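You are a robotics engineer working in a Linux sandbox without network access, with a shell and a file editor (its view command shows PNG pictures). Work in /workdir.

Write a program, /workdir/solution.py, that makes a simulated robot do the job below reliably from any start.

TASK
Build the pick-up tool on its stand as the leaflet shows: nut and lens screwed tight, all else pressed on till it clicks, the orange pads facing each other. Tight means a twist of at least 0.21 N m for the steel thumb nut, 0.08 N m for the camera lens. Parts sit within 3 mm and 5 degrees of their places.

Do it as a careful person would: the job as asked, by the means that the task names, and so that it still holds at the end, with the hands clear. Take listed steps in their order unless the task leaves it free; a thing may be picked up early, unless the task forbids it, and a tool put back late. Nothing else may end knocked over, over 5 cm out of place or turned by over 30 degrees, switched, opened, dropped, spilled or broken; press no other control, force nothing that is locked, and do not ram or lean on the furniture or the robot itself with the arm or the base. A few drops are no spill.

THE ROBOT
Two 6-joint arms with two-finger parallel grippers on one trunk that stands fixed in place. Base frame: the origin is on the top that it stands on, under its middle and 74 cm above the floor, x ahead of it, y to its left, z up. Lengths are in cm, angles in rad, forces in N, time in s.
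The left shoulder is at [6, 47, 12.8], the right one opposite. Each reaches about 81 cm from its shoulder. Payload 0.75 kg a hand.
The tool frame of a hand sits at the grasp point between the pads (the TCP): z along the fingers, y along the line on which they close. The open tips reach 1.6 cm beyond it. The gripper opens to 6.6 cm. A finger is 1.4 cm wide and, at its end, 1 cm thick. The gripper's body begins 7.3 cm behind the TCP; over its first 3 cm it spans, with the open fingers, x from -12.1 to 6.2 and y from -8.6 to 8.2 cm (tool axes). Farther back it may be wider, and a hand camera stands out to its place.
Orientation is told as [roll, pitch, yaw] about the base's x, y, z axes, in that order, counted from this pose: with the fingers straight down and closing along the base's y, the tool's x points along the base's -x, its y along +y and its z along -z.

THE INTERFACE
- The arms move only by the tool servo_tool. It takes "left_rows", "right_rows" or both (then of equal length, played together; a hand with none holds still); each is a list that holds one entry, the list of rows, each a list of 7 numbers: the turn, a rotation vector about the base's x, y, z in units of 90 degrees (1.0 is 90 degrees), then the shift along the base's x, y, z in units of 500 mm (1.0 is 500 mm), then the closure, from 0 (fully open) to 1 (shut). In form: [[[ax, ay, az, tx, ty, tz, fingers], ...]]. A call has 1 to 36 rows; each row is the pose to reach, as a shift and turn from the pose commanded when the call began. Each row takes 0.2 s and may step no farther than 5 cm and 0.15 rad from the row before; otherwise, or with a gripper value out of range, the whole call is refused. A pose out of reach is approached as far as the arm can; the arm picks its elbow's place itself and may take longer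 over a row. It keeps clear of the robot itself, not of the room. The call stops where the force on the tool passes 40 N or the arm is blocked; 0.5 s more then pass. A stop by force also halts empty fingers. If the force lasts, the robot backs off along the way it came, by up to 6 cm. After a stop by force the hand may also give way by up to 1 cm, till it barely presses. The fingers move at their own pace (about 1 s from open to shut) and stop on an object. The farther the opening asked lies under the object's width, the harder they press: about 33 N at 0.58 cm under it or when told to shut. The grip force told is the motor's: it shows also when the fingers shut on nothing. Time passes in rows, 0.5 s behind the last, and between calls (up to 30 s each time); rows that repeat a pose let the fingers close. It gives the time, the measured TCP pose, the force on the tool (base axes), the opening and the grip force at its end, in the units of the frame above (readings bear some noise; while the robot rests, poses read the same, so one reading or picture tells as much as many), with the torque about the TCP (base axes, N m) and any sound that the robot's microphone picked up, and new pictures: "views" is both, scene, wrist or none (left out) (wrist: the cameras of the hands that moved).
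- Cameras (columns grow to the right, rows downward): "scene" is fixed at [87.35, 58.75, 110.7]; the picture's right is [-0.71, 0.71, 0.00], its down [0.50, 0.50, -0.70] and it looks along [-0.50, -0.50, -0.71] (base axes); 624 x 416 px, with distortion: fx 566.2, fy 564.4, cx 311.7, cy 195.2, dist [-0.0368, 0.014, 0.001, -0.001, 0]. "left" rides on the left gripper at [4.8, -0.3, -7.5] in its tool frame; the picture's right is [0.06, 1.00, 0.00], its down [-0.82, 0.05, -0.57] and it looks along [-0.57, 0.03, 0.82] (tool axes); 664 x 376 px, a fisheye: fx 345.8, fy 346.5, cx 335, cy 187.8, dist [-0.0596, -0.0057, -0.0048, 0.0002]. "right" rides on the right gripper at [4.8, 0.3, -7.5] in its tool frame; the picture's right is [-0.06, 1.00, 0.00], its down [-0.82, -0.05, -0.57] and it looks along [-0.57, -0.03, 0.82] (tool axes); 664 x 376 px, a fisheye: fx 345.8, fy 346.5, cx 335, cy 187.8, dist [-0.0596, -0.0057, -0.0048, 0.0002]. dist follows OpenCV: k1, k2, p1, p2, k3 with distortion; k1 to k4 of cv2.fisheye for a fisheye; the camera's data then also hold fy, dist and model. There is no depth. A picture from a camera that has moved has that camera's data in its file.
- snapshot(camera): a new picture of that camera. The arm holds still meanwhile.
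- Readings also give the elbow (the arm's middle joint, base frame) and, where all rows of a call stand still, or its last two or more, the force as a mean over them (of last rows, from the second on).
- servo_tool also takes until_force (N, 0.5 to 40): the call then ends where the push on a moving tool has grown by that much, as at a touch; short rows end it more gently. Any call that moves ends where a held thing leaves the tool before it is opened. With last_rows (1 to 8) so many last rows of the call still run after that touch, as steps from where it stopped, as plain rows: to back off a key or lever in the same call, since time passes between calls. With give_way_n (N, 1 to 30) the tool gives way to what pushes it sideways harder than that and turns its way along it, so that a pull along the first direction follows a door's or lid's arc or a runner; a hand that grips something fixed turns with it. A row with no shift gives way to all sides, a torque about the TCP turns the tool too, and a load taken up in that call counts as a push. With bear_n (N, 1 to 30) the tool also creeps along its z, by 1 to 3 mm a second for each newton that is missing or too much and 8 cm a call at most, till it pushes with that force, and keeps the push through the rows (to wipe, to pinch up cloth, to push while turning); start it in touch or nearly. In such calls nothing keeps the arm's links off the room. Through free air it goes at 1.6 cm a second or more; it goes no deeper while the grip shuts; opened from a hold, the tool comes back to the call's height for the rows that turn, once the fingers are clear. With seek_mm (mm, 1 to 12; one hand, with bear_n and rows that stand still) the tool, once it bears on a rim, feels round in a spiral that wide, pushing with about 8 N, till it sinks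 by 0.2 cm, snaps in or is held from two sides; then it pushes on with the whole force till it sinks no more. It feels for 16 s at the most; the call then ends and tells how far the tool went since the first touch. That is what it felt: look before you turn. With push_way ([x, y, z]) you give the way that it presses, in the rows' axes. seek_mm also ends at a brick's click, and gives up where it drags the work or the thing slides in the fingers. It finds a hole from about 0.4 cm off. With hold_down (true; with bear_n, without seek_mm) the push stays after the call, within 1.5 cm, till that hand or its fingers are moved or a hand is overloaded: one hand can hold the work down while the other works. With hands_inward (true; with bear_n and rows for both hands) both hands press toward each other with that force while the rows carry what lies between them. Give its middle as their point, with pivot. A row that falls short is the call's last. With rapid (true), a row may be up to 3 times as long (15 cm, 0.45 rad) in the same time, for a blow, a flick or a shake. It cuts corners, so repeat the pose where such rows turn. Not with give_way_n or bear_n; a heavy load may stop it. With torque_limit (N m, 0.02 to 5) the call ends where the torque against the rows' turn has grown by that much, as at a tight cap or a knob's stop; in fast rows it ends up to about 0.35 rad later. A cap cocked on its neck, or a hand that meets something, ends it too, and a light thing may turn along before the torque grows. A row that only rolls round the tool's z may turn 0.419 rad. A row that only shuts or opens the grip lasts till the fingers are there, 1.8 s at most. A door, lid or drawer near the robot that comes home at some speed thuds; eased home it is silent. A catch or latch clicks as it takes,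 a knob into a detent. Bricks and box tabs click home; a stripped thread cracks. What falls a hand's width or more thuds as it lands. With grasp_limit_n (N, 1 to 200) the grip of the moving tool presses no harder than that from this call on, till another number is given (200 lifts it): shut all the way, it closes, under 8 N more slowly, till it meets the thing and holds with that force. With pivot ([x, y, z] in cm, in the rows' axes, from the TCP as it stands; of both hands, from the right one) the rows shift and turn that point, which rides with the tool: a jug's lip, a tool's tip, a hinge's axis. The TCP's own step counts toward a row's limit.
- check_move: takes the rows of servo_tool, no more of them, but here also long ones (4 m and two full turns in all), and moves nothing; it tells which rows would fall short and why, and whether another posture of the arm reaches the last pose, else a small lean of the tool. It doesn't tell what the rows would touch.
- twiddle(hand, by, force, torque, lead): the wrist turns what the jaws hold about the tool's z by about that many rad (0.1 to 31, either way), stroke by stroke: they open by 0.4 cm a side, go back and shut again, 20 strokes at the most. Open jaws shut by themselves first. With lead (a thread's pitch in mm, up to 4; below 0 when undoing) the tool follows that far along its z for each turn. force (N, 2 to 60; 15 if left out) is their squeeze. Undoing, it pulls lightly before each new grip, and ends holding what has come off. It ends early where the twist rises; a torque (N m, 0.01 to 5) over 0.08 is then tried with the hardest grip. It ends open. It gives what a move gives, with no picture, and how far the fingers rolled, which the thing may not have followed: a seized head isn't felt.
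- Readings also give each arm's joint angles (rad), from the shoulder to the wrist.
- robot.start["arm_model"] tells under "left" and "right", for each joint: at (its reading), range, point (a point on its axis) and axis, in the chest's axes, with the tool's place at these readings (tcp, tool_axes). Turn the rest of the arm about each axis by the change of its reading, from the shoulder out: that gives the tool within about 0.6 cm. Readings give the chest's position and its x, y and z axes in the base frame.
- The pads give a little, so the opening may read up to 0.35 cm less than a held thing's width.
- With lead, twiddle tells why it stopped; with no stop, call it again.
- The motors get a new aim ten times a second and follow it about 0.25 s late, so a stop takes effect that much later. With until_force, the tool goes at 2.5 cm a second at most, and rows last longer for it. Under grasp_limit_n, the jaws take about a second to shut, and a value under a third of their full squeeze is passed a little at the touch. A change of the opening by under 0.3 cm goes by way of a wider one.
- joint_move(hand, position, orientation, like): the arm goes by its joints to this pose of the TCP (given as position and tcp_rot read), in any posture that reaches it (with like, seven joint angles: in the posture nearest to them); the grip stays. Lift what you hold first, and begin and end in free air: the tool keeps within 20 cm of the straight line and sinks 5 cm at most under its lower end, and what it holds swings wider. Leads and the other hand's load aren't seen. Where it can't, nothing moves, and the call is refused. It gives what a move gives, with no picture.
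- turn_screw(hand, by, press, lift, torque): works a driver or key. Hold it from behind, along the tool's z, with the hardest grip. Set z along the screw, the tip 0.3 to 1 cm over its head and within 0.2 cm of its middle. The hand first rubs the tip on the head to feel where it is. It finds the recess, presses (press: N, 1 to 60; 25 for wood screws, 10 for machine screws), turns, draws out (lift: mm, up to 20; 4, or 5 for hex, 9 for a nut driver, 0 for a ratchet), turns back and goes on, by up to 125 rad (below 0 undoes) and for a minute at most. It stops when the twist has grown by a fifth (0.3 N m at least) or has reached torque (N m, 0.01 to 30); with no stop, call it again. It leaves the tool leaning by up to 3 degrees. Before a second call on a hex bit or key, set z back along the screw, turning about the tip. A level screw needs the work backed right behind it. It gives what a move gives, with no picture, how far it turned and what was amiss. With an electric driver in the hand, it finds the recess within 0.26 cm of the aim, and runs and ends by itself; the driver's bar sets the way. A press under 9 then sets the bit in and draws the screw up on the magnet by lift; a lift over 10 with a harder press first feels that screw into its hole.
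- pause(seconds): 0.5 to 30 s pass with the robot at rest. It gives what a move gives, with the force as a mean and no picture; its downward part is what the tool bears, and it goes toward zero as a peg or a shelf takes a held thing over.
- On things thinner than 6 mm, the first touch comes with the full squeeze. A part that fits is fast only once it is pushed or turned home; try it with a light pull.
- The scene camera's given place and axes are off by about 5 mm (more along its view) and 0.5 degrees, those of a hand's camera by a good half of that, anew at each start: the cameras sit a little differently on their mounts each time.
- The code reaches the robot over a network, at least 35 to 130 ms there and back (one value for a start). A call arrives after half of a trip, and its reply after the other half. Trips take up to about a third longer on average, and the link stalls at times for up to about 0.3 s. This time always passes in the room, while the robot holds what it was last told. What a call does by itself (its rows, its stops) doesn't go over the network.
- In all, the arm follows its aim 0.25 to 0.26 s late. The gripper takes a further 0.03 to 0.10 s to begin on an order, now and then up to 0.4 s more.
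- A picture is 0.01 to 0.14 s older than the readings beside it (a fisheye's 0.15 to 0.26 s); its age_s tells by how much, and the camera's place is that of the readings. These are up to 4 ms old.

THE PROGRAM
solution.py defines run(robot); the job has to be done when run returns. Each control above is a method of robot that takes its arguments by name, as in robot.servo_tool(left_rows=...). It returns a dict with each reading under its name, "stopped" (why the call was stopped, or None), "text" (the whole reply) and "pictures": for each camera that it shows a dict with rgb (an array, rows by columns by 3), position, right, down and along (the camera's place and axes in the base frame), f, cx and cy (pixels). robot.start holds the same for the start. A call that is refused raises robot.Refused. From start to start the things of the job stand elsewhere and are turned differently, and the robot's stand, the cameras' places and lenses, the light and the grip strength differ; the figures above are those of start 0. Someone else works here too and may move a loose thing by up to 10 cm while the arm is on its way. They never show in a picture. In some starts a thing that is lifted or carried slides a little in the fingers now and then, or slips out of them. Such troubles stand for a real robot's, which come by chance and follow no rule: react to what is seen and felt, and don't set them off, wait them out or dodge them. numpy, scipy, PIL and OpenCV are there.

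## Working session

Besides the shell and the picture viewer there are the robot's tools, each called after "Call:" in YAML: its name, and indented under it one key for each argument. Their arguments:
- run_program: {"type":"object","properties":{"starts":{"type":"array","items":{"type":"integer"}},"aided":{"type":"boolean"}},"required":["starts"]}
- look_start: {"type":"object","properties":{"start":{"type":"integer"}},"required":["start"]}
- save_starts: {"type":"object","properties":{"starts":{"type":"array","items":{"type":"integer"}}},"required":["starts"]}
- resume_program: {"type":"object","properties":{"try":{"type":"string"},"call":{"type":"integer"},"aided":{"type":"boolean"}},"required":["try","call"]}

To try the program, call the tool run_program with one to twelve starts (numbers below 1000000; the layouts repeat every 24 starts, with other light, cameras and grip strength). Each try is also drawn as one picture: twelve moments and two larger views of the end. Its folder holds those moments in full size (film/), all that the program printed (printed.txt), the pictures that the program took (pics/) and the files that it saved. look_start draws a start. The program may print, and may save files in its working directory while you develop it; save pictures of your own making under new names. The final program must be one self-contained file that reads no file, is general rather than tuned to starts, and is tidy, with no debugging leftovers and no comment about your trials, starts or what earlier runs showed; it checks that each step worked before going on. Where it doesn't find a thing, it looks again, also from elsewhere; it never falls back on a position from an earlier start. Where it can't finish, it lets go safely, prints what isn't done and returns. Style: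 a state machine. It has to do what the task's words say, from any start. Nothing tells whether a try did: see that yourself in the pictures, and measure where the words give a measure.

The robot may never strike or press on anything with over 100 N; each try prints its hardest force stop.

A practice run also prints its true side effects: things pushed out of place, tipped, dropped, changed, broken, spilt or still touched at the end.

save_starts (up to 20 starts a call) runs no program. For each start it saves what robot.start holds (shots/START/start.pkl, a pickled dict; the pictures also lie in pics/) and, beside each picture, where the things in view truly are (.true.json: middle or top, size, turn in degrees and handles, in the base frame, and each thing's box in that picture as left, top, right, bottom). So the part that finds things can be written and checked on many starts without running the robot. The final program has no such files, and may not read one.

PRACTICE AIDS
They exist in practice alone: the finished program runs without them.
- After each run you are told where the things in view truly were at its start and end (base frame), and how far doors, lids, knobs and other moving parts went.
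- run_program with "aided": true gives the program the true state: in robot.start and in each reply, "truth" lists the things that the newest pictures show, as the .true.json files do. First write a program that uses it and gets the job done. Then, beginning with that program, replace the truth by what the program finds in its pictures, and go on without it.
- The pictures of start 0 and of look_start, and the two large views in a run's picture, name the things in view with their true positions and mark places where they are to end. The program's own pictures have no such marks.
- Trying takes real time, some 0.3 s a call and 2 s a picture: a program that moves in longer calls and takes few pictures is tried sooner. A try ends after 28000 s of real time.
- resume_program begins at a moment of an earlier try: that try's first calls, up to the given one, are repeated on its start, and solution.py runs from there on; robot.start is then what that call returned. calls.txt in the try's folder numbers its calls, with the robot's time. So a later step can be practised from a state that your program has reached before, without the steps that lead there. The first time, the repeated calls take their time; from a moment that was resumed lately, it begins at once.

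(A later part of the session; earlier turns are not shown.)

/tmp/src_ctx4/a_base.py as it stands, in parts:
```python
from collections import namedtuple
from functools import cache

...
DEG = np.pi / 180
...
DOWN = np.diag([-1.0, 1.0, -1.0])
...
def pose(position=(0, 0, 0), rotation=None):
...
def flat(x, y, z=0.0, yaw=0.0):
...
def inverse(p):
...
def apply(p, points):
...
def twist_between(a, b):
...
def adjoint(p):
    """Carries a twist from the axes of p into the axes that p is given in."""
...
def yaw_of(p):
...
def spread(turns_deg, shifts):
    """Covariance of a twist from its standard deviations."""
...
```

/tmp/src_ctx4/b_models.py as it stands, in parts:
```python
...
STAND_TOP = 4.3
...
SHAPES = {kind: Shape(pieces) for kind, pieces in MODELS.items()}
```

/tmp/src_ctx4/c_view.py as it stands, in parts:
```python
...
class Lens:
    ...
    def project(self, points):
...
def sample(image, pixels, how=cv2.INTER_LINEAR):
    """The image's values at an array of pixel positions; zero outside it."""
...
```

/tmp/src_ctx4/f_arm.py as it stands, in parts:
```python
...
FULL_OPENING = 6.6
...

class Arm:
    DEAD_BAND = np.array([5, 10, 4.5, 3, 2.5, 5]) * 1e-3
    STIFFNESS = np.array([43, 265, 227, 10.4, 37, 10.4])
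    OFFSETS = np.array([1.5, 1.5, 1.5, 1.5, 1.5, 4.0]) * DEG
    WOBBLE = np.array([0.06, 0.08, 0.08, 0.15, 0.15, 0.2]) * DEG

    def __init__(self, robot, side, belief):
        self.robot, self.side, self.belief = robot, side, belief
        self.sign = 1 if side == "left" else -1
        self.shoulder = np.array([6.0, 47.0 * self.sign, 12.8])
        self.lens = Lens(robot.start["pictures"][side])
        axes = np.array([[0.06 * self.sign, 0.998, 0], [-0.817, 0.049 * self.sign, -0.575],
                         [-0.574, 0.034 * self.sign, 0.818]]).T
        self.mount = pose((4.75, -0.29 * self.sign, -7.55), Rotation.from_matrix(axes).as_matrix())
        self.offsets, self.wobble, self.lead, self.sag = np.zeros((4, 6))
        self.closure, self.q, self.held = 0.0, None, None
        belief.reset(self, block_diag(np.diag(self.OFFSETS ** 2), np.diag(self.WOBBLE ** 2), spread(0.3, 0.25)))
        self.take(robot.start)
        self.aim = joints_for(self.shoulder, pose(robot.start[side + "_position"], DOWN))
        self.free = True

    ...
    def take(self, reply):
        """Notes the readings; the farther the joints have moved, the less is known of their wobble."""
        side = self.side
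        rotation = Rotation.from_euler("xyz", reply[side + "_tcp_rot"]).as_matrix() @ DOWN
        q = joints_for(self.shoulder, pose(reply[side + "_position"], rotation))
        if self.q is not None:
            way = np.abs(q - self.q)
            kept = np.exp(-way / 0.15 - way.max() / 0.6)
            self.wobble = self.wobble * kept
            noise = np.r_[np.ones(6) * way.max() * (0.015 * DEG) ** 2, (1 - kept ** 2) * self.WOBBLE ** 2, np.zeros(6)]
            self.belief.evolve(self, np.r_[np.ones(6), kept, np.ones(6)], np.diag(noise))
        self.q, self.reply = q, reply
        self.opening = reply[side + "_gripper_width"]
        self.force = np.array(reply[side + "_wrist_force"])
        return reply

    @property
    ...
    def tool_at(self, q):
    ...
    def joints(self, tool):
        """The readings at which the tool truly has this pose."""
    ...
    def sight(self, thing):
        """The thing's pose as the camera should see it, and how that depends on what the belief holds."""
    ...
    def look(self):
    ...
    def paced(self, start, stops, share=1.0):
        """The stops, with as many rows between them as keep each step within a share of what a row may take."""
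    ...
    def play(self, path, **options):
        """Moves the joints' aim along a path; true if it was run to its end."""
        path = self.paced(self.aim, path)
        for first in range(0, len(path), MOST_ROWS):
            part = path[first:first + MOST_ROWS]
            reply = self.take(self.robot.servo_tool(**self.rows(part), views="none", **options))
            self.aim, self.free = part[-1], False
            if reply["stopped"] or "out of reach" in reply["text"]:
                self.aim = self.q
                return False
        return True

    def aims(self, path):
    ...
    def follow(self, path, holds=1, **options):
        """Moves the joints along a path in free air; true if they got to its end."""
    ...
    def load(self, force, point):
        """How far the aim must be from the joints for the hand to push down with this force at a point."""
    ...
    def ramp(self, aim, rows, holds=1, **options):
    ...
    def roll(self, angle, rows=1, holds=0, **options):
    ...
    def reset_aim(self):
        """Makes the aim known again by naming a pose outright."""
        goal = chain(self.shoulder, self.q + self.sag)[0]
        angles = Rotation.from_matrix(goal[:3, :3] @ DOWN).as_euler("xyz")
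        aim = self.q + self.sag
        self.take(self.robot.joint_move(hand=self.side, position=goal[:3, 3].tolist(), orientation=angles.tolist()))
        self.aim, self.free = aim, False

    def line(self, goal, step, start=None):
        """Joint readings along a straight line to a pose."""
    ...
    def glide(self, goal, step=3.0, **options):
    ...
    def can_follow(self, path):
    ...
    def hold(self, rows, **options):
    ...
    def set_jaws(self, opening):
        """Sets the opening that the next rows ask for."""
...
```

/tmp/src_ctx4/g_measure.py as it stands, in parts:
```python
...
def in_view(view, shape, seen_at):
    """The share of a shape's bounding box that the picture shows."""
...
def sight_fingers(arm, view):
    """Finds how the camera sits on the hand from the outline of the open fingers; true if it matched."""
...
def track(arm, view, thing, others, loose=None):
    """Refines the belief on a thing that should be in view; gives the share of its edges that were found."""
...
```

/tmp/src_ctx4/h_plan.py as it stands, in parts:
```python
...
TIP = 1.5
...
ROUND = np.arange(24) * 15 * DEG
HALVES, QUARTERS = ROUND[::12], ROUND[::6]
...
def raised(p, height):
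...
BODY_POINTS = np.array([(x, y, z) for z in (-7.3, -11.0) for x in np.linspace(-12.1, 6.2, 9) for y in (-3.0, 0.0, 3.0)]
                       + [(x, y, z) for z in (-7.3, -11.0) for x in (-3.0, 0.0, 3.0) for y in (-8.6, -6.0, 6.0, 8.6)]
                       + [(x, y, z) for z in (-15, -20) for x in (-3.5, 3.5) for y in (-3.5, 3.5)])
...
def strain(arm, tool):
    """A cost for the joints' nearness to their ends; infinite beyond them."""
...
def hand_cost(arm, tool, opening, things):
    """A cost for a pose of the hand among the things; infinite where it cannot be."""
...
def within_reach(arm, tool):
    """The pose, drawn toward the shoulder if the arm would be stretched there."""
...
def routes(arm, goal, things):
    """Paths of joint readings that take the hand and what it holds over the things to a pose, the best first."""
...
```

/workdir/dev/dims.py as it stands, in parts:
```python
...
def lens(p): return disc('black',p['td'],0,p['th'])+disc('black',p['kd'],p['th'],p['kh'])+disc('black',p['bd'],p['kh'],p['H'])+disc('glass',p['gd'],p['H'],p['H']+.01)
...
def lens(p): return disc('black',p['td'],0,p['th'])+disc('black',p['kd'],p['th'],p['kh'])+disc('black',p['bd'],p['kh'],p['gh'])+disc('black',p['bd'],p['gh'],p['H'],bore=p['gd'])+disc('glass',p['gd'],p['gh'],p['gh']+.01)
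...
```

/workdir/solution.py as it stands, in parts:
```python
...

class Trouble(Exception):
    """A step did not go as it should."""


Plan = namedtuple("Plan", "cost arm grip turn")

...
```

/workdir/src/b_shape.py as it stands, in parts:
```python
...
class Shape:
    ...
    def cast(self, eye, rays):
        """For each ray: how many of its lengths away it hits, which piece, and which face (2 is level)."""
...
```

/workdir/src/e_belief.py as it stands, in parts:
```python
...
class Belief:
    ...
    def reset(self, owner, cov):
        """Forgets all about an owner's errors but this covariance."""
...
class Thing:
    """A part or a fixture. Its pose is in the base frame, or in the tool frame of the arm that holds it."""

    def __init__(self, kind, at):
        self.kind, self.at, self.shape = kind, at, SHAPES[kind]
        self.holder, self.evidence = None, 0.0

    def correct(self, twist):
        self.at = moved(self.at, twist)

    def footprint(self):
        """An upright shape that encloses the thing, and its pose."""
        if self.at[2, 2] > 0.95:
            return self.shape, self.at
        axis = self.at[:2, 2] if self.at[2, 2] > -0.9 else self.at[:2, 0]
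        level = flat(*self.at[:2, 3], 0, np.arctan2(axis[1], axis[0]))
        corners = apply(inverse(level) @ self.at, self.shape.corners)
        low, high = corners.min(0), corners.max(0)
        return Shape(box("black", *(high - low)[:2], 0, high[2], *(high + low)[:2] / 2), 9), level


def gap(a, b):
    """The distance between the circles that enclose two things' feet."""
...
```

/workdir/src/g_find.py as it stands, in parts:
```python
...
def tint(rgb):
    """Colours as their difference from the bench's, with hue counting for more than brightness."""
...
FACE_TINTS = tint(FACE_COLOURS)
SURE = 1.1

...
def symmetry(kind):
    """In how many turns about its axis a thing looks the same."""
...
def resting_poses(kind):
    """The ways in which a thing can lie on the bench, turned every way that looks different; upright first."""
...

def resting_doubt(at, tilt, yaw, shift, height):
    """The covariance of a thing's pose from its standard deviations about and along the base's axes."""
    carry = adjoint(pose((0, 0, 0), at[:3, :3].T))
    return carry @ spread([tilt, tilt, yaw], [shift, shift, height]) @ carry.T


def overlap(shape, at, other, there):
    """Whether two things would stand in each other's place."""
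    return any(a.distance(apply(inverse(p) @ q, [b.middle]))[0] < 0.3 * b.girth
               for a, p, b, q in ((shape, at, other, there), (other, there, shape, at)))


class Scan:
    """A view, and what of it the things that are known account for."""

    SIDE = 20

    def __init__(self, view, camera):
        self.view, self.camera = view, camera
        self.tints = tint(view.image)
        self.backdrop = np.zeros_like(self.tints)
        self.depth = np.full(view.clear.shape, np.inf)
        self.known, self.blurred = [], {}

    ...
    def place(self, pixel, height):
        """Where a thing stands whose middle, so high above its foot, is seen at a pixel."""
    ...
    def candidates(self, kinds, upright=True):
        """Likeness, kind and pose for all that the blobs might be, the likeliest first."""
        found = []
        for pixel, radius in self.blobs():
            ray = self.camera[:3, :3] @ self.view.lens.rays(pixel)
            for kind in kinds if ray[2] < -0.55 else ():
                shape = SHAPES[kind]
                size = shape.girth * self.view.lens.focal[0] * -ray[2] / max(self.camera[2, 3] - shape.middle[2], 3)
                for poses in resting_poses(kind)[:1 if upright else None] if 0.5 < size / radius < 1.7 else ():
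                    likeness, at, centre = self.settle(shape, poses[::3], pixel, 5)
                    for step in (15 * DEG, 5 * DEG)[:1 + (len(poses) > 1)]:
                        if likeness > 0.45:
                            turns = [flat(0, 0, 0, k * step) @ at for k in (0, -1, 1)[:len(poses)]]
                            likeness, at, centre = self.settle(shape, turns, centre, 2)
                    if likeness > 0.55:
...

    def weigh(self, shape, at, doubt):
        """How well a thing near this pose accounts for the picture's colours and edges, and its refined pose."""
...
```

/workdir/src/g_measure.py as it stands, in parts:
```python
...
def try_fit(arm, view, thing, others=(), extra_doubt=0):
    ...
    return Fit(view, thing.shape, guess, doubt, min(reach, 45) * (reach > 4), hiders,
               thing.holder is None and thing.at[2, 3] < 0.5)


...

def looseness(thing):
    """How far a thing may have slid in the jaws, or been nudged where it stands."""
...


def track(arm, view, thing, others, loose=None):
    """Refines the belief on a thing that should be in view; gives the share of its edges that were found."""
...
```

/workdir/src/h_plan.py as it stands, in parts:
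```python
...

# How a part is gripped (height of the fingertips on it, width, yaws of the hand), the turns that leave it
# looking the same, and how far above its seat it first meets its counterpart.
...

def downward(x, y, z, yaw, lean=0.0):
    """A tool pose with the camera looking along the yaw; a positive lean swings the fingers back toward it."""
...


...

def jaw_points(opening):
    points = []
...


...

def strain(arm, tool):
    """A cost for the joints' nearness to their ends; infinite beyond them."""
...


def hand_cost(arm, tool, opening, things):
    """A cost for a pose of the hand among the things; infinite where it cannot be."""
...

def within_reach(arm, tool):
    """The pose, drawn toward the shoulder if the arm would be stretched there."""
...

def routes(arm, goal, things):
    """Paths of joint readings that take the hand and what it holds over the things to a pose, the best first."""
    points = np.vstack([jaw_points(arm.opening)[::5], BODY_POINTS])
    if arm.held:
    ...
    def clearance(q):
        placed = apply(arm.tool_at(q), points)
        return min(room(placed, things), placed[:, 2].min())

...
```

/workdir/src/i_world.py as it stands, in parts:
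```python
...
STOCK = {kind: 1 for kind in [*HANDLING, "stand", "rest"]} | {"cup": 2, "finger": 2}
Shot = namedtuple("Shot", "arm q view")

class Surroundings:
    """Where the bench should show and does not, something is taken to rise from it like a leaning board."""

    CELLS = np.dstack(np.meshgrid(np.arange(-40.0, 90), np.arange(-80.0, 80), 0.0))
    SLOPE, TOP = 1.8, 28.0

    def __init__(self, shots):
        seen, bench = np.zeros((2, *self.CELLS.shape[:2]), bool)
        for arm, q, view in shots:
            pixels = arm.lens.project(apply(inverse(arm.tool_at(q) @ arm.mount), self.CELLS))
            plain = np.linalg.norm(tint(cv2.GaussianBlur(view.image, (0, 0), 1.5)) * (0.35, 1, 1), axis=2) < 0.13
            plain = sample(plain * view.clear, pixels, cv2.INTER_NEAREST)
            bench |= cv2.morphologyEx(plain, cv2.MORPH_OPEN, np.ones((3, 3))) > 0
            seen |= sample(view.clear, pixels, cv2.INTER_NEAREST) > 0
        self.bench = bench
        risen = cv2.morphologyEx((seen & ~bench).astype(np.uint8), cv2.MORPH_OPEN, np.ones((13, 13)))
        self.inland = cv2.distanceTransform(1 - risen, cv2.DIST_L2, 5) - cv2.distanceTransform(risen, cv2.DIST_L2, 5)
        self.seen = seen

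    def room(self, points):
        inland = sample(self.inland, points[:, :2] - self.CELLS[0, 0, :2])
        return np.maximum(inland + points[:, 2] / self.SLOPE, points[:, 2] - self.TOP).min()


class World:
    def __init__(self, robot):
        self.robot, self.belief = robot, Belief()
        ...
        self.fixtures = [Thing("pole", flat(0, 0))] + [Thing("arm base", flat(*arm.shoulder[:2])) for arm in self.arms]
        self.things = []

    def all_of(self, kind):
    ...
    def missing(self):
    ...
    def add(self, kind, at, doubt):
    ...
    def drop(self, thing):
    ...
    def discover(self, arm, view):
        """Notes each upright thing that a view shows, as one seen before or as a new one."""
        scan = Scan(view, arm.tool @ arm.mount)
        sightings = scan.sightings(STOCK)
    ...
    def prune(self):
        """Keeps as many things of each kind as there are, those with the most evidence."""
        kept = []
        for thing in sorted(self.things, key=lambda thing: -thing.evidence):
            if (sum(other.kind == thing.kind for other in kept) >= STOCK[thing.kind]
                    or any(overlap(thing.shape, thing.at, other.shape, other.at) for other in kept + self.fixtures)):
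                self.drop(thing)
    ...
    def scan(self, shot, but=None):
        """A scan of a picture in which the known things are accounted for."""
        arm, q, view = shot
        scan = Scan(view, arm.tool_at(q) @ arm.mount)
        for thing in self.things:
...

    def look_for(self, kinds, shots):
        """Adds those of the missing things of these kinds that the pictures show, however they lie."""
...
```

```bash
cd /workdir; python3 - <<'E'
s=open('src/h_plan.py').read()
a=s.index('# How a part is gripped'); b=s.index('def downward(')
s=s[:a]+'''# How a part is gripped (height of the fingertips on it, yaws of the hand), the turns that leave it looking
# the same, and how far above its seat it first meets its counterpart.
Handling = namedtuple("Handling", "tips yaws turns entry")
HANDLING = {
    "plate": Handling(1.05, ROUND, [0.0], 3.7),
    "nut": Handling(0.6, ROUND, ROUND, 1.25),
    "blue coupling": Handling(0.9, ROUND, ROUND, 0.9),
    "red coupling": Handling(0.9, ROUND, ROUND, 0.9),
    "vacuum block": Handling(1.0, HALVES, HALVES, 0.6),
    "gripper body": Handling(1.8, HALVES, HALVES, 0.6),
    "camera": Handling(2.2, QUARTERS, QUARTERS, 0.6),
    "lens": Handling(0.85, ROUND, ROUND, 0.55),
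    "cup": Handling(0.5, ROUND, ROUND, 0.7),
    "finger": Handling(2.2, HALVES, [0.0], 0.8),
    "ring light": Handling(0.25, ROUND, ROUND, 1.5),
    "diffuser": Handling(0.25, ROUND, ROUND, 0.7),
}


'''+s[b:]
s=s.replace('''def jaw_points(''','''def above(tool, height):
    """The hand lifted, and drawn back if it leans so that its camera would lose sight of what is below."""
    return pose(height * (Z - tool[:3, 2] * (1, 1, 0) * (tool[2, 0] < 0))) @ tool


def top_of(shape, at):
    return at[2, 3] - shape.lowest(-at[:3, :3])


def span(shape, grip):
    """Where the two pads of a hand meet a shape, along the line on which they close."""
    pad = apply(grip, [(x, 0, z) for x in np.linspace(-0.6, 0.6, 5) for z in np.linspace(-0.6, TIP - 0.05, 12)])
    eyes = apply(grip, [(0, -200, 0), (0, 200, 0)])
    return [side * 200 * (1 - shape.cast(eye, pad - eye)[0].min()) for side, eye in zip((-1, 1), eyes)]


def grips(part, lean):
    """The hand's poses, in the part's frame, that take it as it stands or lies; each with the width held."""
    how, axis = HANDLING[part.kind], part.at[:3, 2]
    yaws = how.yaws + yaw_of(part.at) if abs(axis[2]) > 0.9 else HALVES + np.arctan2(axis[1], axis[0])
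    height = how.tips + 0.7 if axis[2] > 0.9 else LYING_GRIPS.get(part.kind, how.tips + 0.7)
    floor = part.at[2, 3] + part.shape.lowest(part.at[:3, :3])
    for yaw in yaws:
        tool = downward(*apply(part.at, (0, 0, height)), yaw, lean) @ flat(0, 0, 0.7 - TIP)
        tool = raised(tool, max(0, floor + 0.15 - apply(tool, jaw_points(2))[:, 2].min()))
        low, high = span(part.shape, inverse(part.at) @ tool)
        if 0.5 < high - low < FULL_OPENING - 0.6:
            yield inverse(part.at) @ tool @ flat(0, (low + high) / 2), high - low


@cache
def jaw_points(''',1)
s=s.replace('''def downward(''','''LYING_GRIPS = {"finger": 3.55, "blue coupling": 1.8, "red coupling": 1.8, "cup": 1.4, "gripper body": 3.2, "camera": 3.5}


def downward(''',1).replace("}\n\n\nLYING","}\nLYING")
a=s.index('def room('); b=s.index('def strain(')
s=s[:a]+'''class Obstacles:
    """The things that a hand must keep off, and the surroundings that it should."""

    def __init__(self, things, surroundings):
        self.solids, self.surroundings = [thing.footprint() for thing in things], surroundings

    def room(self, points, stretch=1):
        """The least distance between the points and the things."""
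        least = 9.0
        middle = (points.min(0) + points.max(0))[:2] / 2
        radius = np.linalg.norm(points[:, :2] - middle, axis=1).max()
        lowest = points[:, 2].min()
        for shape, at in self.solids:
            if np.hypot(*(at[:2, 3] - middle)) < radius + shape.radius + 4 and lowest < at[2, 3] + shape.high[2] + 4:
                least = min(least, shape.distance(apply(inverse(at), points), stretch).min())
        return least


'''+s[b:]
a=s.index('def hand_cost('); b=s.index('def within_reach(')
s=s[:a]+'''def hand_cost(arm, tool, opening, obstacles):
    """A cost for a pose of the hand among the obstacles; infinite where it cannot be."""
    cost = strain(arm, tool)
    body, jaws = apply(tool, BODY_POINTS), apply(tool, jaw_points(round(opening, 1)))
    if cost == np.inf or body[:, 2].min() < 0.3 or jaws[:, 2].min() < -0.1:
        return np.inf
    jaw_room, body_room = obstacles.room(jaws, 3), min(obstacles.room(body), body[:, 2].min())
    if jaw_room < 0.05 or body_room < 0.3:
        return np.inf
    body_room = min(body_room, obstacles.surroundings.room(body))
    return cost + 6 * max(0, 1 - jaw_room / 0.9) ** 2 + 8 * max(0, 1 - body_room / 4) ** 2


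'''+s[b:]
s=s.replace("def routes(arm, goal, things):","def routes(arm, goal, obstacles):").replace("jaw_points(arm.opening)[::5]","jaw_points(round(arm.opening, 1))[::5]")
s=s.replace("return min(room(placed, things), placed[:, 2].min())","return min(obstacles.room(placed), obstacles.surroundings.room(placed), placed[:, 2].min())")
open('src/h_plan.py','w').write(s)

s=open('src/f_arm.py').read()
s=s.replace('''class Arm:''','''class Trouble(Exception):
    """A step did not go as it should."""


class Arm:''')
s=s.replace("self.closure, self.q, self.held = 0.0, None, None","self.closure, self.q, self.held, self.width, self.clicks = 0.0, None, None, 0.0, 0")
s=s.replace('''        self.force = np.array(reply[side + "_wrist_force"])
        return reply
''','''        return reply
''')
s=s.replace('''            self.aim, self.free = part[-1], False
            if reply["stopped"] or "out of reach" in reply["text"]:
                self.aim = self.q
                return False
        return True
''','''            stopped = bool(reply["stopped"]) or "out of reach" in reply["text"]
            self.aim, self.free = self.q if stopped else part[-1], False
            heard = reply.get("heard") or ""
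            self.clicks += heard.count("snap") - heard.count("pop")
            if self.held and not self.grips():
                raise Trouble(f"the {self.held.kind} slipped out of the {self.side} hand")
            if stopped:
                return False
        return True

    def grips(self):
        return self.opening > 0.55 * self.width
''')
s=s.replace('''        self.take(self.robot.joint_move(hand=self.side, position=goal[:3, 3].tolist(), orientation=angles.tolist()))
''','''        self.take(self.robot.joint_move(hand=self.side, position=goal[:3, 3].tolist(), orientation=angles.tolist(),
                                        like=list(self.reply[self.side + "_joint angles"])))
''')
open('src/f_arm.py','w').write(s)

s=open('src/g_measure.py').read()
a=s.index('def looseness('); b=s.index('def track(')
s=s[:a]+'''def resting_doubt(at, tilt, yaw, shift, height):
    """The covariance of a thing's pose from its standard deviations about and along the base's axes."""
    carry = adjoint(pose((0, 0, 0), at[:3, :3].T))
    return carry @ spread([tilt, tilt, yaw], [shift, shift, height]) @ carry.T


def looseness(thing):
    """How far a thing may have slid in the jaws, or been nudged where it stands."""
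    if thing.holder is None:
        return resting_doubt(thing.at, *((4, 2, 0.15, 0.25) if thing.base else (0.3, 4, 0.3, 0.03)))
    carry = adjoint(inverse(thing.at))
    return carry @ spread([1, 7, 2], [0.35, 0.04, 0.35]) @ carry.T


'''+s[b:]
s=s.replace("thing.holder is None and thing.at[2, 3] < 0.5)","thing.holder is None and thing.base is None)")
open('src/g_measure.py','w').write(s)
s=open('src/e_belief.py').read()
s=s.replace("self.holder, self.evidence = None, 0.0","self.holder, self.base, self.evidence = None, None, 0.0")
s=s.replace('''"""A part or a fixture. Its pose is in the base frame, or in the tool frame of the arm that holds it."""''','''"""A part or a fixture. Its pose is in the base frame, or in the tool frame of the arm that holds it.

    Its base is the thing that it has been put on, if any.
    """''')
open('src/e_belief.py','w').write(s)
s=open('src/g_find.py').read()
a=s.index('def resting_doubt('); b=s.index('def overlap(')
s=s[:a]+s[b:]
s=s.replace('''    def __init__(self, view, camera):
        self.view, self.camera = view, camera
''','''    def __init__(self, view, camera, surroundings):
        self.view, self.camera, self.surroundings = view, camera, surroundings
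''')
s=s.replace('''            for kind in kinds if ray[2] < -0.55 else ():
                shape = SHAPES[kind]
''','''            inland = self.surroundings.room(self.place(pixel, 1.5)[None])
            for kind in (kind for kind in kinds if ray[2] < -0.55 and inland > -SHAPES[kind].radius):
                shape = SHAPES[kind]
''')
open('src/g_find.py','w').write(s)

s=open('src/i_world.py').read()
a=s.index('class Surroundings'); b=s.index('class World')
s=s[:a]+'''class Surroundings:
    """Where the bench should show and does not, something is taken to rise from it like a leaning board."""

    CELLS = np.dstack(np.meshgrid(np.arange(-40.0, 90), np.arange(-80.0, 80), 0.0))
    SLOPE, TOP = 1.8, 28.0

    def __init__(self, shots=(), things=()):
        seen, bench = np.zeros((2, *self.CELLS.shape[:2]), bool)
        for arm, q, view in shots:
            pixels = arm.lens.project(apply(inverse(arm.tool_at(q) @ arm.mount), self.CELLS))
            plain = np.linalg.norm(tint(cv2.GaussianBlur(view.image, (0, 0), 1.5)) * (0.35, 1, 1), axis=2) < 0.13
            plain = sample(plain * view.clear, pixels, cv2.INTER_NEAREST)
            bench |= cv2.morphologyEx(plain, cv2.MORPH_OPEN, np.ones((3, 3))) > 0
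            seen |= sample(view.clear, pixels, cv2.INTER_NEAREST) > 0
        for shape, at in (thing.footprint() for thing in things):
            bench |= shape.distance(apply(inverse(at), self.CELLS.reshape(-1, 3))).reshape(bench.shape) < 1.2
        risen = cv2.morphologyEx((seen & ~bench).astype(np.uint8), cv2.MORPH_OPEN, np.ones((6, 6)))
        outside, inside = (np.minimum(cv2.distanceTransform(part, cv2.DIST_L2, 5), 99) for part in (1 - risen, risen))
        self.inland, self.bench = outside - inside, bench

    def room(self, points):
        inland = sample(self.inland, points[:, :2] - self.CELLS[0, 0, :2])
        return np.maximum(inland + points[:, 2] / self.SLOPE, points[:, 2] - self.TOP).min()


'''+s[b:]
s=s.replace("np.ones((6, 6))","np.ones((7, 7))")
s=s.replace("        self.things = []\n","        self.things, self.surroundings = [], Surroundings()\n")
s=s.replace("scan = Scan(view, arm.tool @ arm.mount)","scan = Scan(view, arm.tool @ arm.mount, self.surroundings)").replace("scan = Scan(view, arm.tool_at(q) @ arm.mount)","scan = Scan(view, arm.tool_at(q) @ arm.mount, self.surroundings)")
s=s.replace('''            if (sum(other.kind == thing.kind for other in kept) >= STOCK[thing.kind]
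''','''            if (thing.evidence < 0.25 or sum(other.kind == thing.kind for other in kept) >= STOCK[thing.kind]
''').replace("Keeps as many things of each kind as there are, those with the most evidence.","Keeps the things that were seen well, and of each kind no more than there are.")
a=s.index('    def look_for(')
s=s[:a]+'''    def obstacles(self, but=None, more=()):
        standing = [thing for thing in self.things if thing.holder is None and thing is not but]
        return Obstacles([*self.fixtures, *standing, *more], self.surroundings)

    def vacant(self, kind, at):
        """Whether a thing of this kind is missing, and no other stands in this place."""
        return kind in self.missing() and not any(overlap(SHAPES[kind], at, other.shape, other.at)
                                                  for other in self.things + self.fixtures if other.holder is None)

    def sightings(self, shots, least):
        """What the pictures show of the missing things, however they lie; the clearest first."""
        found = [sighting for shot in shots for sighting in self.scan(shot).sightings(self.missing(), False, least)]
        return sorted(found, key=lambda sighting: -sighting[0])

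    def observe(self, arm, loose=()):
        """Takes a picture and refines the belief on the things near by."""
        view = arm.look()
        seen = [(thing, arm.sight(thing)[0]) for thing in self.things if thing.holder in (None, arm)]
        seen = [(thing, np.linalg.norm(at[:3, 3])) for thing, at in seen
                if in_view(view, thing.shape, at) > (0.05 if thing.holder or thing.kind == "plate" else 0.3)]
        for thing, distance in sorted(seen, key=lambda s: (s[0].holder is None, -s[0].shape.radius)):
            if distance < 36:
                near = [other for other, _ in seen if other.holder or not thing.holder and gap(other, thing) < 6]
                thing.support = track(arm, view, thing, near, looseness(thing) if thing.holder or thing in loose else None)
        return Shot(arm, arm.q, view)

    def merit(self, shot, thing):
        """How well a picture bears out that a thing stands where it is believed to."""
        return self.scan(shot, thing).weigh(thing.shape, thing.at, resting_doubt(thing.at, 0.5, 1, 0.08, 0.08))[0]
'''
open('src/i_world.py','w').write(s)
s=open('src/e_belief.py').read()
s=s.replace("self.holder, self.base, self.evidence = None, None, 0.0","self.holder, self.base, self.evidence, self.support = None, None, 0.0, 0.0")
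open('src/e_belief.py','w').write(s)
E
cat > src/i_cell.py <<'E'
# ----------------------------------------------------------------------------------------
# The skills of the hands
# ----------------------------------------------------------------------------------------


class Seat(namedtuple("Seat", "base place")):
    """A pose on a thing, or on the bench if there is no base."""

    def at(self, height=0.0):
        return raised(self.base.at @ self.place if self.base else self.place, height)


Plan = namedtuple("Plan", "cost arm part grip width seat")

# How far above its seat a screwed part's thread starts, its pitch, the squeeze and the twist that end the
# running down, and the twists to try for in tightening.
Thread = namedtuple("Thread", "start pitch squeeze snug tight")
THREADS = {"nut": Thread(0.6, 0.1, 18, 0.08, (0.26, 0.24, 0.22)), "lens": Thread(0.3, 0.1, 12, 0.05, (0.11, 0.1, 0.09))}
LOOKOUTS = [(22, 10, 40), (18, 26, 40), (22, 34, -40), (18, 18, -140)]


class Cell(World):
    def travel(self, arm, goal):
        self.make_way(arm)
        self.go(arm, goal)

    def make_way(self, arm):
        for other in self.arms:
            if other is not arm:
                self.park(other)

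    def park(self, arm):
        goal = downward(28, 40 * arm.sign, 22, 0)
        if np.linalg.norm((arm.tool - goal)[:3, 3]) > 3:
            self.go(arm, goal)

    def go(self, arm, goal):
        path = next(filter(arm.can_follow, routes(arm, within_reach(arm, goal), self.obstacles())), None)
        if path is None:
            raise Trouble(f"the {arm.side} hand has no way there")
        if not arm.follow(path, holds=2):
            raise Trouble(f"the {arm.side} arm stopped on its way")
        if np.abs(arm.aim - arm.q).max() > 0.06:
            arm.sag = np.clip(arm.sag, -0.02, 0.02)
            arm.reset_aim()
            arm.glide(within_reach(arm, goal), 0.5, holds=2)

    def allowed(self, arm, tool):
        """Whether the robot's guard against meeting itself lets the arm come down to a pose."""
        self.make_way(arm)
        for via in ([], [downward(26, 20 * arm.sign, 22, 0)]):
            stops = [within_reach(arm, raised(end, max(0, 20 - end[2, 3]))) for end in (arm.tool, *via, tool)]
            path = arm.paced(arm.q, [arm.joints(stop) for stop in stops], 2) + arm.line(tool, 2, stops[-1])
            if arm.can_follow(path):
                return True
        return False

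    # Looking

    def lookouts(self, sweep):
        """Poses from which the hands' cameras see the whole bench; each sweep looks from elsewhere."""
        for arm in self.arms:
            for x, y, yaw in LOOKOUTS[::arm.sign]:
                yield arm, downward(x + 2 * sweep, (y - 4 * sweep) * arm.sign, 26 - 2 * sweep,
                                    (yaw + (0, -35, 25)[sweep]) * arm.sign * DEG, 22 * DEG)

    def survey(self):
        shots, sighted = [], set()
        for arm, goal in self.lookouts(0):
            self.travel(arm, goal)
            view = arm.look()
            if arm not in sighted and sight_fingers(arm, view):
                sighted.add(arm)
            self.discover(arm, view)
            shots.append(Shot(arm, arm.q, view))
        self.prune()
        self.surroundings = Surroundings(shots, self.things + self.fixtures[:1])
        self.follow_up(shots)
        self.surroundings = Surroundings(shots, self.things + self.fixtures[:1])

    def look_down(self, spot, distance, loose=()):
        """Takes a picture of a spot from above, with the hand that gets there most easily."""
        obstacles, choices = self.obstacles(), []
        for arm in self.arms:
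            for yaw in ROUND[::2]:
                for lean in (20, 8, -6):
                    tool = downward(0, 0, 0, yaw, lean * DEG)
                    tool[:3, 3] = spot - apply(tool, arm.mount[:3, 3] + distance * np.array([-0.34, 0, 0.94]))
                    cost = (hand_cost(arm, tool, FULL_OPENING, obstacles) + (20 - lean) / 15
                            + np.abs(arm.joints(tool) - arm.q).max() / 2)
                    choices.append((cost, arm, tool))
        for cost, arm, tool in sorted(choices, key=lambda choice: choice[0])[:12]:
            if cost < np.inf and self.allowed(arm, tool):
                arm.set_jaws(FULL_OPENING)
                self.travel(arm, tool)
                return [self.observe(arm, loose)]
        return []

    def follow_up(self, shots):
        """Takes a close look at whatever the pictures hint at of the missing things, and notes those that it finds."""
        tried = []
        for _, kind, at in self.sightings(shots, HINT):
            spot = apply(at, SHAPES[kind].middle)
            if len(tried) < 8 and self.vacant(kind, at) and sum(np.linalg.norm(spot - other) < 4 for other in tried) < 2:
                closeness = sum(np.linalg.norm(spot - other) < 4 for other in tried)
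                tried.append(spot)
                for _, kind, at in self.sightings(self.look_down(spot, 19 + SHAPES[kind].radius + 5 * closeness), SURE):
                    if self.vacant(kind, at):
                        self.add(kind, at, resting_doubt(at, 2, 6, 0.3, 0.3))

    def search(self, spots):
        """Looks for the missing things: about the spots first, then all over the bench."""
        for spot in spots:
            if self.missing():
                self.follow_up(self.look_down(spot, 32))
        for sweep in range(3):
            for arm, goal in self.lookouts(sweep):
                if self.missing() and self.allowed(arm, goal):
                    self.travel(arm, goal)
                    self.follow_up([self.observe(arm)])

    # Planning

    def plans(self, part, seats, leans, enough):
        """The ways to grip a part so that it can be put on one of the seats; leans are tried till one costs little."""
        around, plans, placing = self.obstacles(), [], {}
        for lean in leans:
            for grip, width in grips(part, lean * DEG):
                opening = min(width + 1.2, FULL_OPENING)
                for arm in self.arms:
                    picking = hand_cost(arm, part.at @ grip, opening, around) + min((lean / 12) ** 2, abs(lean) / 6)
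                    for seat in seats if picking < np.inf else ():
                        key = (arm, *np.round((seat.at() @ grip).ravel(), 2))
                        if key not in placing:
                            placing[key] = self.placing_cost(arm, part, grip, opening - 0.4, seat)
                        plans.append(Plan(picking + placing[key], arm, part, grip, width, seat))
            if any(plan.cost < enough for plan in plans):
                break
        return sorted((plan for plan in plans if plan.cost < np.inf), key=lambda plan: plan.cost)

    def placing_cost(self, arm, part, grip, opening, seat):
        tool = seat.at() @ grip
        cost = strain(arm, raised(tool, HANDLING[part.kind].entry + 1)) if tool[2, 2] < -0.3 else np.inf
        if cost == np.inf:
            return cost
        obstacles = self.obstacles(part, [Thing(part.kind, seat.at())])
        cost += hand_cost(arm, tool, opening, obstacles)
        if seat.base:
            points = [(x, y, STAND_TOP) for x in range(-9, 10, 3) for y in (-4, 0, 4)]
            pixels = arm.lens.project(apply(inverse(tool @ arm.mount) @ self.all_of("stand")[0].at, points))
            cost += 1.5 * (1 - np.mean((pixels > (60, 0)).all(1) & (pixels < (600, 230)).all(1)))
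        if seat.base and part.kind in THREADS:
            cost += sum(hand_cost(arm, tool @ flat(0, 0, 0, roll), opening, obstacles) for roll in (-0.9, 0.9)) / 4
        return cost

    def first_allowed(self, plans):
        verdicts = {}
        for plan in plans:
            for tool in (plan.part.at @ plan.grip, plan.seat.at() @ plan.grip):
                key = (plan.arm, *np.round(tool.ravel(), 2))
                if key not in verdicts and len(verdicts) < 60:
                    verdicts[key] = self.allowed(plan.arm, tool)
                if not verdicts.get(key):
                    break
            else:
                return plan
        return None

    def plan_mounting(self, part, base, place):
        if part.at[2, 2] < 0.95:
            return None
        seats = [Seat(base, place @ flat(0, 0, 0, angle)) for angle in HANDLING[part.kind].turns]
        for enough in (3, 0):
            plan = self.first_allowed(self.plans(part, seats, [0] if part.kind in THREADS else [0, -12, 12, -24, 24, -36], enough))
            if plan:
                return plan
        return None

    def plan_moving(self, part):
        """A way to put a part down on a free spot that both hands reach: more upright than it is, if that can be."""
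        obstacles, reach = self.obstacles(part), part.shape.radius + 1
        spots = [np.array([x, y, 0.2]) for x in range(16, 36, 3) for y in range(-24, 25, 3)]
        room = [min(obstacles.room(spot[None], 0.1), self.surroundings.room(spot[None]) - 4) - reach for spot in spots]
        spots = sorted(((abs(spot[1]) / 8 - min(free, 5), spot) for spot, free in zip(spots, room) if free > 0), key=lambda s: s[0])
        ways = [poses[0] for poses in resting_poses(part.kind)]
        better = sorted((way for way in ways if way[2, 2] > part.at[2, 2] + 0.5), key=lambda way: -way[2, 2])
        middle = apply(part.at, part.shape.middle)
        as_it_is = raised(pose(-middle * (1, 1, 0)) @ part.at, -part.at[2, 3] - part.shape.lowest(part.at[:3, :3]))
        for way, leans in [(way, (30, 24, 36, -54, -48, -60, 18, 12, 0, -12)) for way in better] + [(as_it_is, (0, 12, -12, 24, -24, 36))]:
            for first in (0, 4, 8):
                seats = [Seat(None, flat(*spot[:2], 0, yaw) @ way) for _, spot in spots[first:first + 4] for yaw in ROUND[::2]]
                plan = self.first_allowed(self.plans(part, seats, leans, 0))
                if plan:
                    return plan
        return None

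    # Picking and putting

    def pick(self, plan, least):
        arm, part = plan.arm, plan.part
        tool = part.at @ plan.grip
        clear = top_of(part.shape, part.at) - apply(tool, jaw_points(2))[:, 2].min()
        arm.set_jaws(FULL_OPENING)
        self.travel(arm, above(tool, clear + 4))
        if self.merit(self.observe(arm, [part]), part) < least:
            self.drop(part)
            raise Trouble(f"the {part.kind} is not where it was")
        arm.set_jaws(plan.width + 1.2)
        arm.glide(above(part.at @ plan.grip, clear + 0.7), 0.8, holds=2)
        self.observe(arm)
        arrived = arm.glide(part.at @ plan.grip, 0.25)
        if not arrived or np.linalg.norm((arm.tool - part.at @ plan.grip)[:3, 3]) > 0.55:
            raise Trouble(f"the hand did not get down to the {part.kind}")
        arm.grip(0, grasp_limit_n=200)
        if abs(arm.opening - plan.width + 0.1) > 0.45:
            raise Trouble(f"the grip on the {part.kind} failed")
        part.at = inverse(arm.tool) @ part.at
        part.at[1, 3] -= (part.at @ plan.grip)[1, 3]
        part.holder, part.base, arm.held, arm.width = arm, None, part, arm.opening
        carry = adjoint(inverse(part.at))
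        self.belief.reset(part, carry @ spread([0.7, 1.5, 1], [0.12, 0.05, 0.12]) @ carry.T)
        arm.glide(raised(arm.tool, 3), 0.8)

    def lower(self, arm, seat, height, step=0.12, holds=1):
        """Moves the held part to a height above its seat; gives the height that it gets to."""
        arm.glide(seat.at(height) @ inverse(arm.held.at), step, holds=holds)
        return ((arm.tool @ arm.held.at) - seat.at())[2, 3]

    def bring(self, arm, seat):
        """Takes the held part to just above where it meets its counterpart."""
        entry = HANDLING[arm.held.kind].entry if seat.base else 0.0
        self.travel(arm, seat.at(entry + 3) @ inverse(arm.held.at))
        self.observe(arm)
        self.lower(arm, seat, entry + 1.3, 0.5, 2)
        self.observe(arm)
        self.lower(arm, seat, entry + 0.35)

    def enter(self, arm, seat, stop):
        """Lowers the held part onto its counterpart, feeling for the opening if it lands on a rim; true if it is in."""
        entry, clicks = HANDLING[arm.held.kind].entry, arm.clicks
        for height in [*np.arange(entry - 0.8, stop + 0.8, -0.9), stop]:
            for attempt in range(2):
                rim = min(height + 0.6, entry - min(0.2, (entry - stop) / 3))
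                blocked = self.lower(arm, seat, height) > rim and arm.clicks <= clicks
                arm.free = False
                if not blocked:
                    break
                if attempt:
                    return False
                arm.hold(3, bear_n=8, seek_mm=4)
        return True

    def press(self, arm, seat, forces=(5, 10, 15, 20, 25)):
        """Pushes the held part down ever harder till it clicks; true if it did."""
        rest, clicks = arm.aim, arm.clicks
        for force in forces:
            if not arm.ramp(rest + arm.load(force, seat.at()[:3, 3]), 3) or arm.clicks > clicks:
                break
        arm.ramp(rest, 2)
        return arm.clicks > clicks

    def let_go(self, arm, seat, height=0.0):
        """Opens the jaws a little, leaving the held part at a height above its seat."""
        part = arm.held
        at = arm.tool @ part.at
        if seat.base:
            at = seat.at(height) @ flat(0, 0, 0, yaw_of(inverse(seat.at()) @ at) * (symmetry(part.kind) > 4))
        part.at, part.holder, part.base, arm.held = at, None, seat.base, None
        self.belief.reset(part, spread(1, 0.1))
        arm.grip(arm.opening + 1.1)
        arm.free = False

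    def withdraw(self, arm, part):
        clear = top_of(part.shape, part.at) - apply(arm.tool, jaw_points(2))[:, 2].min()
        arm.glide(above(arm.tool, clear + 1.5), 0.7, holds=2)

    # Screwing

    def stroke_range(self, arm, part):
        """Between which angles the wrist can roll round a part that stands between the open jaws."""
        obstacles = self.obstacles(part)
        for most in (3, 1, 0.3, np.inf):
            ends = []
            for step in (-0.1, 0.1):
                q = arm.q.copy()
                while hand_cost(arm, arm.tool_at(q + np.eye(6)[5] * step), arm.opening, obstacles) < most + strain(arm, arm.tool_at(q + np.eye(6)[5] * step)):
                    q[5] += step
                ends.append(q)
            if ends[1][5] - ends[0][5] > 1.2 and arm.can_follow(arm.paced(arm.q, ends)):
                return max(ends[0][5], -2.8), min(ends[1][5], 2.8)
        raise Trouble(f"the hand has no room to turn the {part.kind}")

    def stroke(self, arm, part, angle, rows, squeeze, twist):
        """Grips a part, turns it clockwise under a light push and lets go; gives the angle and whether it resisted."""
        opening, rest, start = arm.opening, arm.aim, arm.q[5]
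        arm.grip(0, grasp_limit_n=squeeze)
        arm.ramp(rest + arm.load(4, part.at[:3, 3]), 1, 0)
        arm.roll(angle, rows, 0, torque_limit=twist)
        resisted = "torque" in (arm.reply["stopped"] or "")
        angle = arm.q[5] - start
        arm.ramp(np.r_[rest[:5], arm.q[5]], 1, 0)
        arm.grip(opening)
        return angle, resisted

    def screw(self, arm, part, seat):
        """Turns a part that stands between the open jaws till it is tight."""
        thread, turned, firm = THREADS[part.kind], 0.0, False
        twists, length = list(thread.tight), 2 * np.pi * thread.start / thread.pitch
        low, high = self.stroke_range(arm, part)
        while turned < length + 20:
            arm.roll(low - arm.q[5])
            part.at = seat.at(max(0, thread.start * (1 - turned / length)))
            goal = downward(*part.at[:2, 3], part.at[2, 3] + HANDLING[part.kind].tips + TIP, yaw_of(arm.tool @ pose((0, 0, 0), DOWN)))
            arm.free = turned > 0
            if np.linalg.norm(twist_between(arm.tool, goal) * (4, 4, 0, 1, 1, 1)) > 0.15:
                arm.glide(goal, 0.06)
            if firm:
                angle, resisted = self.stroke(arm, part, 1.0, 25, 200, twists[0])
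                if resisted:
                    part.at = seat.at()
                    return
                twists, firm = twists[turned > length:] or twists, False
            else:
                angle, resisted = self.stroke(arm, part, high - low, 1, thread.squeeze, thread.snug)
                firm = resisted or turned + angle > length + 5
            turned += max(angle, 0.5)
        raise Trouble(f"the {part.kind} does not get tight")
E
sed -i 's/^SURE = 1.1/HINT, SURE = 0.92, 1.1/' src/g_find.py
cat > src/j_job.py <<'E'
# ----------------------------------------------------------------------------------------
# The job, as a state machine
# ----------------------------------------------------------------------------------------

Step = namedtuple("Step", "kind base place")
STEPS = [
    Step("plate", "stand", flat(0, 0, STAND_TOP)),
    Step("nut", "stand", flat(0, 0, STAND_TOP + 2.4)),
    Step("blue coupling", "plate", flat(0.8, -3.8, 0.8)),
    Step("red coupling", "plate", flat(-2.6, -3.8, 0.8)),
    Step("vacuum block", "plate", flat(6.2, 3.3, 0.8)),
    Step("gripper body", "plate", flat(6.2, -1.8, 0.8)),
    Step("camera", "plate", flat(-6.6, 0, 0.8)),
    Step("lens", "camera", flat(0, 0, 4.45)),
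    Step("cup", "vacuum block", flat(-1.6, 0, 5.45)),
    Step("cup", "vacuum block", flat(1.6, 0, 5.45)),
    Step("finger", "gripper body", flat(-1.6, 0, 4.05)),
    Step("finger", "gripper body", flat(1.6, 0, 4.05, np.pi)),
    Step("ring light", "lens", flat(0, 0, 2.05)),
    Step("diffuser", "ring light", flat(0, 0, 0.9)),
]

State = Enum("State", "SURVEY SEARCH CHOOSE PICK SET_DOWN INSERT TIGHTEN CHECK RECOVER FINISH END")


class Job:
    """Each state is a method that does its work and gives the next state; any trouble leads to RECOVER."""

    MOST_TROUBLES = 8

    def __init__(self, robot):
        self.cell = Cell(robot)
        self.done, self.plan, self.spots = [], None, []
        self.troubles, self.surveyed = 0, False

    def run(self, state=State.SURVEY):
        while state is not State.END:
            try:
                state = getattr(self, state.name.lower())()
            except (Trouble, self.cell.robot.Refused) as trouble:
                print(f"Trouble: {trouble}")
                self.troubles += 1
                state = State.END if state is State.FINISH else State.FINISH if self.troubles > self.MOST_TROUBLES else State.RECOVER

    def survey(self):
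        self.cell.survey()
        self.surveyed = True
        return State.SEARCH

    def search(self):
        self.cell.search(self.spots)
        self.spots = []
        needed = {kind for step in STEPS[len(self.done):] for kind in (step.kind, step.base)}
        lost = needed.intersection(self.cell.missing())
        if lost:
            print("Not found:", ", ".join(sorted(lost)))
            return State.FINISH
        return State.CHOOSE

    def choose(self):
        if len(self.done) == len(STEPS):
            return State.FINISH
        cell, step = self.cell, STEPS[len(self.done)]
        parts = [part for part in cell.all_of(step.kind) if part not in self.done]
        base = cell.all_of(step.base)[0]
        plans = (list(filter(None, (cell.plan_mounting(part, base, step.place) for part in parts)))
                 or list(filter(None, map(cell.plan_moving, parts))))
        if not plans:
            print(f"No hand can get at the {step.kind}.")
            return State.FINISH
        self.plan = min(plans, key=lambda plan: plan.cost)
        return State.PICK

    def pick(self):
        self.spots = [self.plan.part.at[:3, 3]]
        self.cell.pick(self.plan, SURE - 0.05 - 0.04 * self.troubles)
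        return State.INSERT if self.plan.seat.base else State.SET_DOWN

    def set_down(self):
        cell, arm, seat = self.cell, self.plan.arm, self.plan.seat
        cell.bring(arm, seat)
        cell.lower(arm, seat, -0.1)
        cell.let_go(arm, seat)
        cell.withdraw(arm, self.plan.part)
        cell.drop(self.plan.part)
        self.spots = [seat.at()[:3, 3]]
        self.troubles += 1
        return State.SEARCH

    def insert(self):
        cell, arm, part, seat = self.cell, self.plan.arm, self.plan.part, self.plan.seat
        rest = THREADS[part.kind].start if part.kind in THREADS else 0.0
        cell.bring(arm, seat)
        clicks = arm.clicks
        if not cell.enter(arm, seat, rest - 0.05):
            raise Trouble(f"the {part.kind} does not go in")
        if part.kind in THREADS:
            cell.let_go(arm, seat, rest)
            return State.TIGHTEN
        if arm.clicks <= clicks and not cell.press(arm, seat) and part.kind != "plate":
            raise Trouble(f"the {part.kind} does not click")
        cell.let_go(arm, seat)
        return State.CHECK

    def tighten(self):
        self.cell.screw(self.plan.arm, self.plan.part, self.plan.seat)
        return State.CHECK

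    def check(self):
        cell, arm, part, seat = self.cell, self.plan.arm, self.plan.part, self.plan.seat
        cell.withdraw(arm, part)
        cell.observe(arm, [part])
        self.done.append(part)
        self.troubles = 0
        return State.CHOOSE

    def recover(self):
        cell = self.cell
        for arm in cell.arms:
            if arm.held:
                arm.hold(3)
                arm.glide(raised(arm.tool, 3), 0.4)
                return State.INSERT if self.plan.seat.base else State.SET_DOWN
        return State.FINISH

    def finish(self):
        for arm in self.cell.arms:
            self.cell.park(arm)
        left = [step.kind for step in STEPS[len(self.done):]]
        print("Not mounted: " + ", ".join(left) if left else "The tool is built.")
        return State.END


def run(robot):
    Job(robot).run()
E
echo j_job.py >> src/ORDER; sed -i 's/^from functools import cache/from enum import Enum\nfrom functools import cache/' src/a_base.py; python3 build.py
```

```text
1843 lines
```

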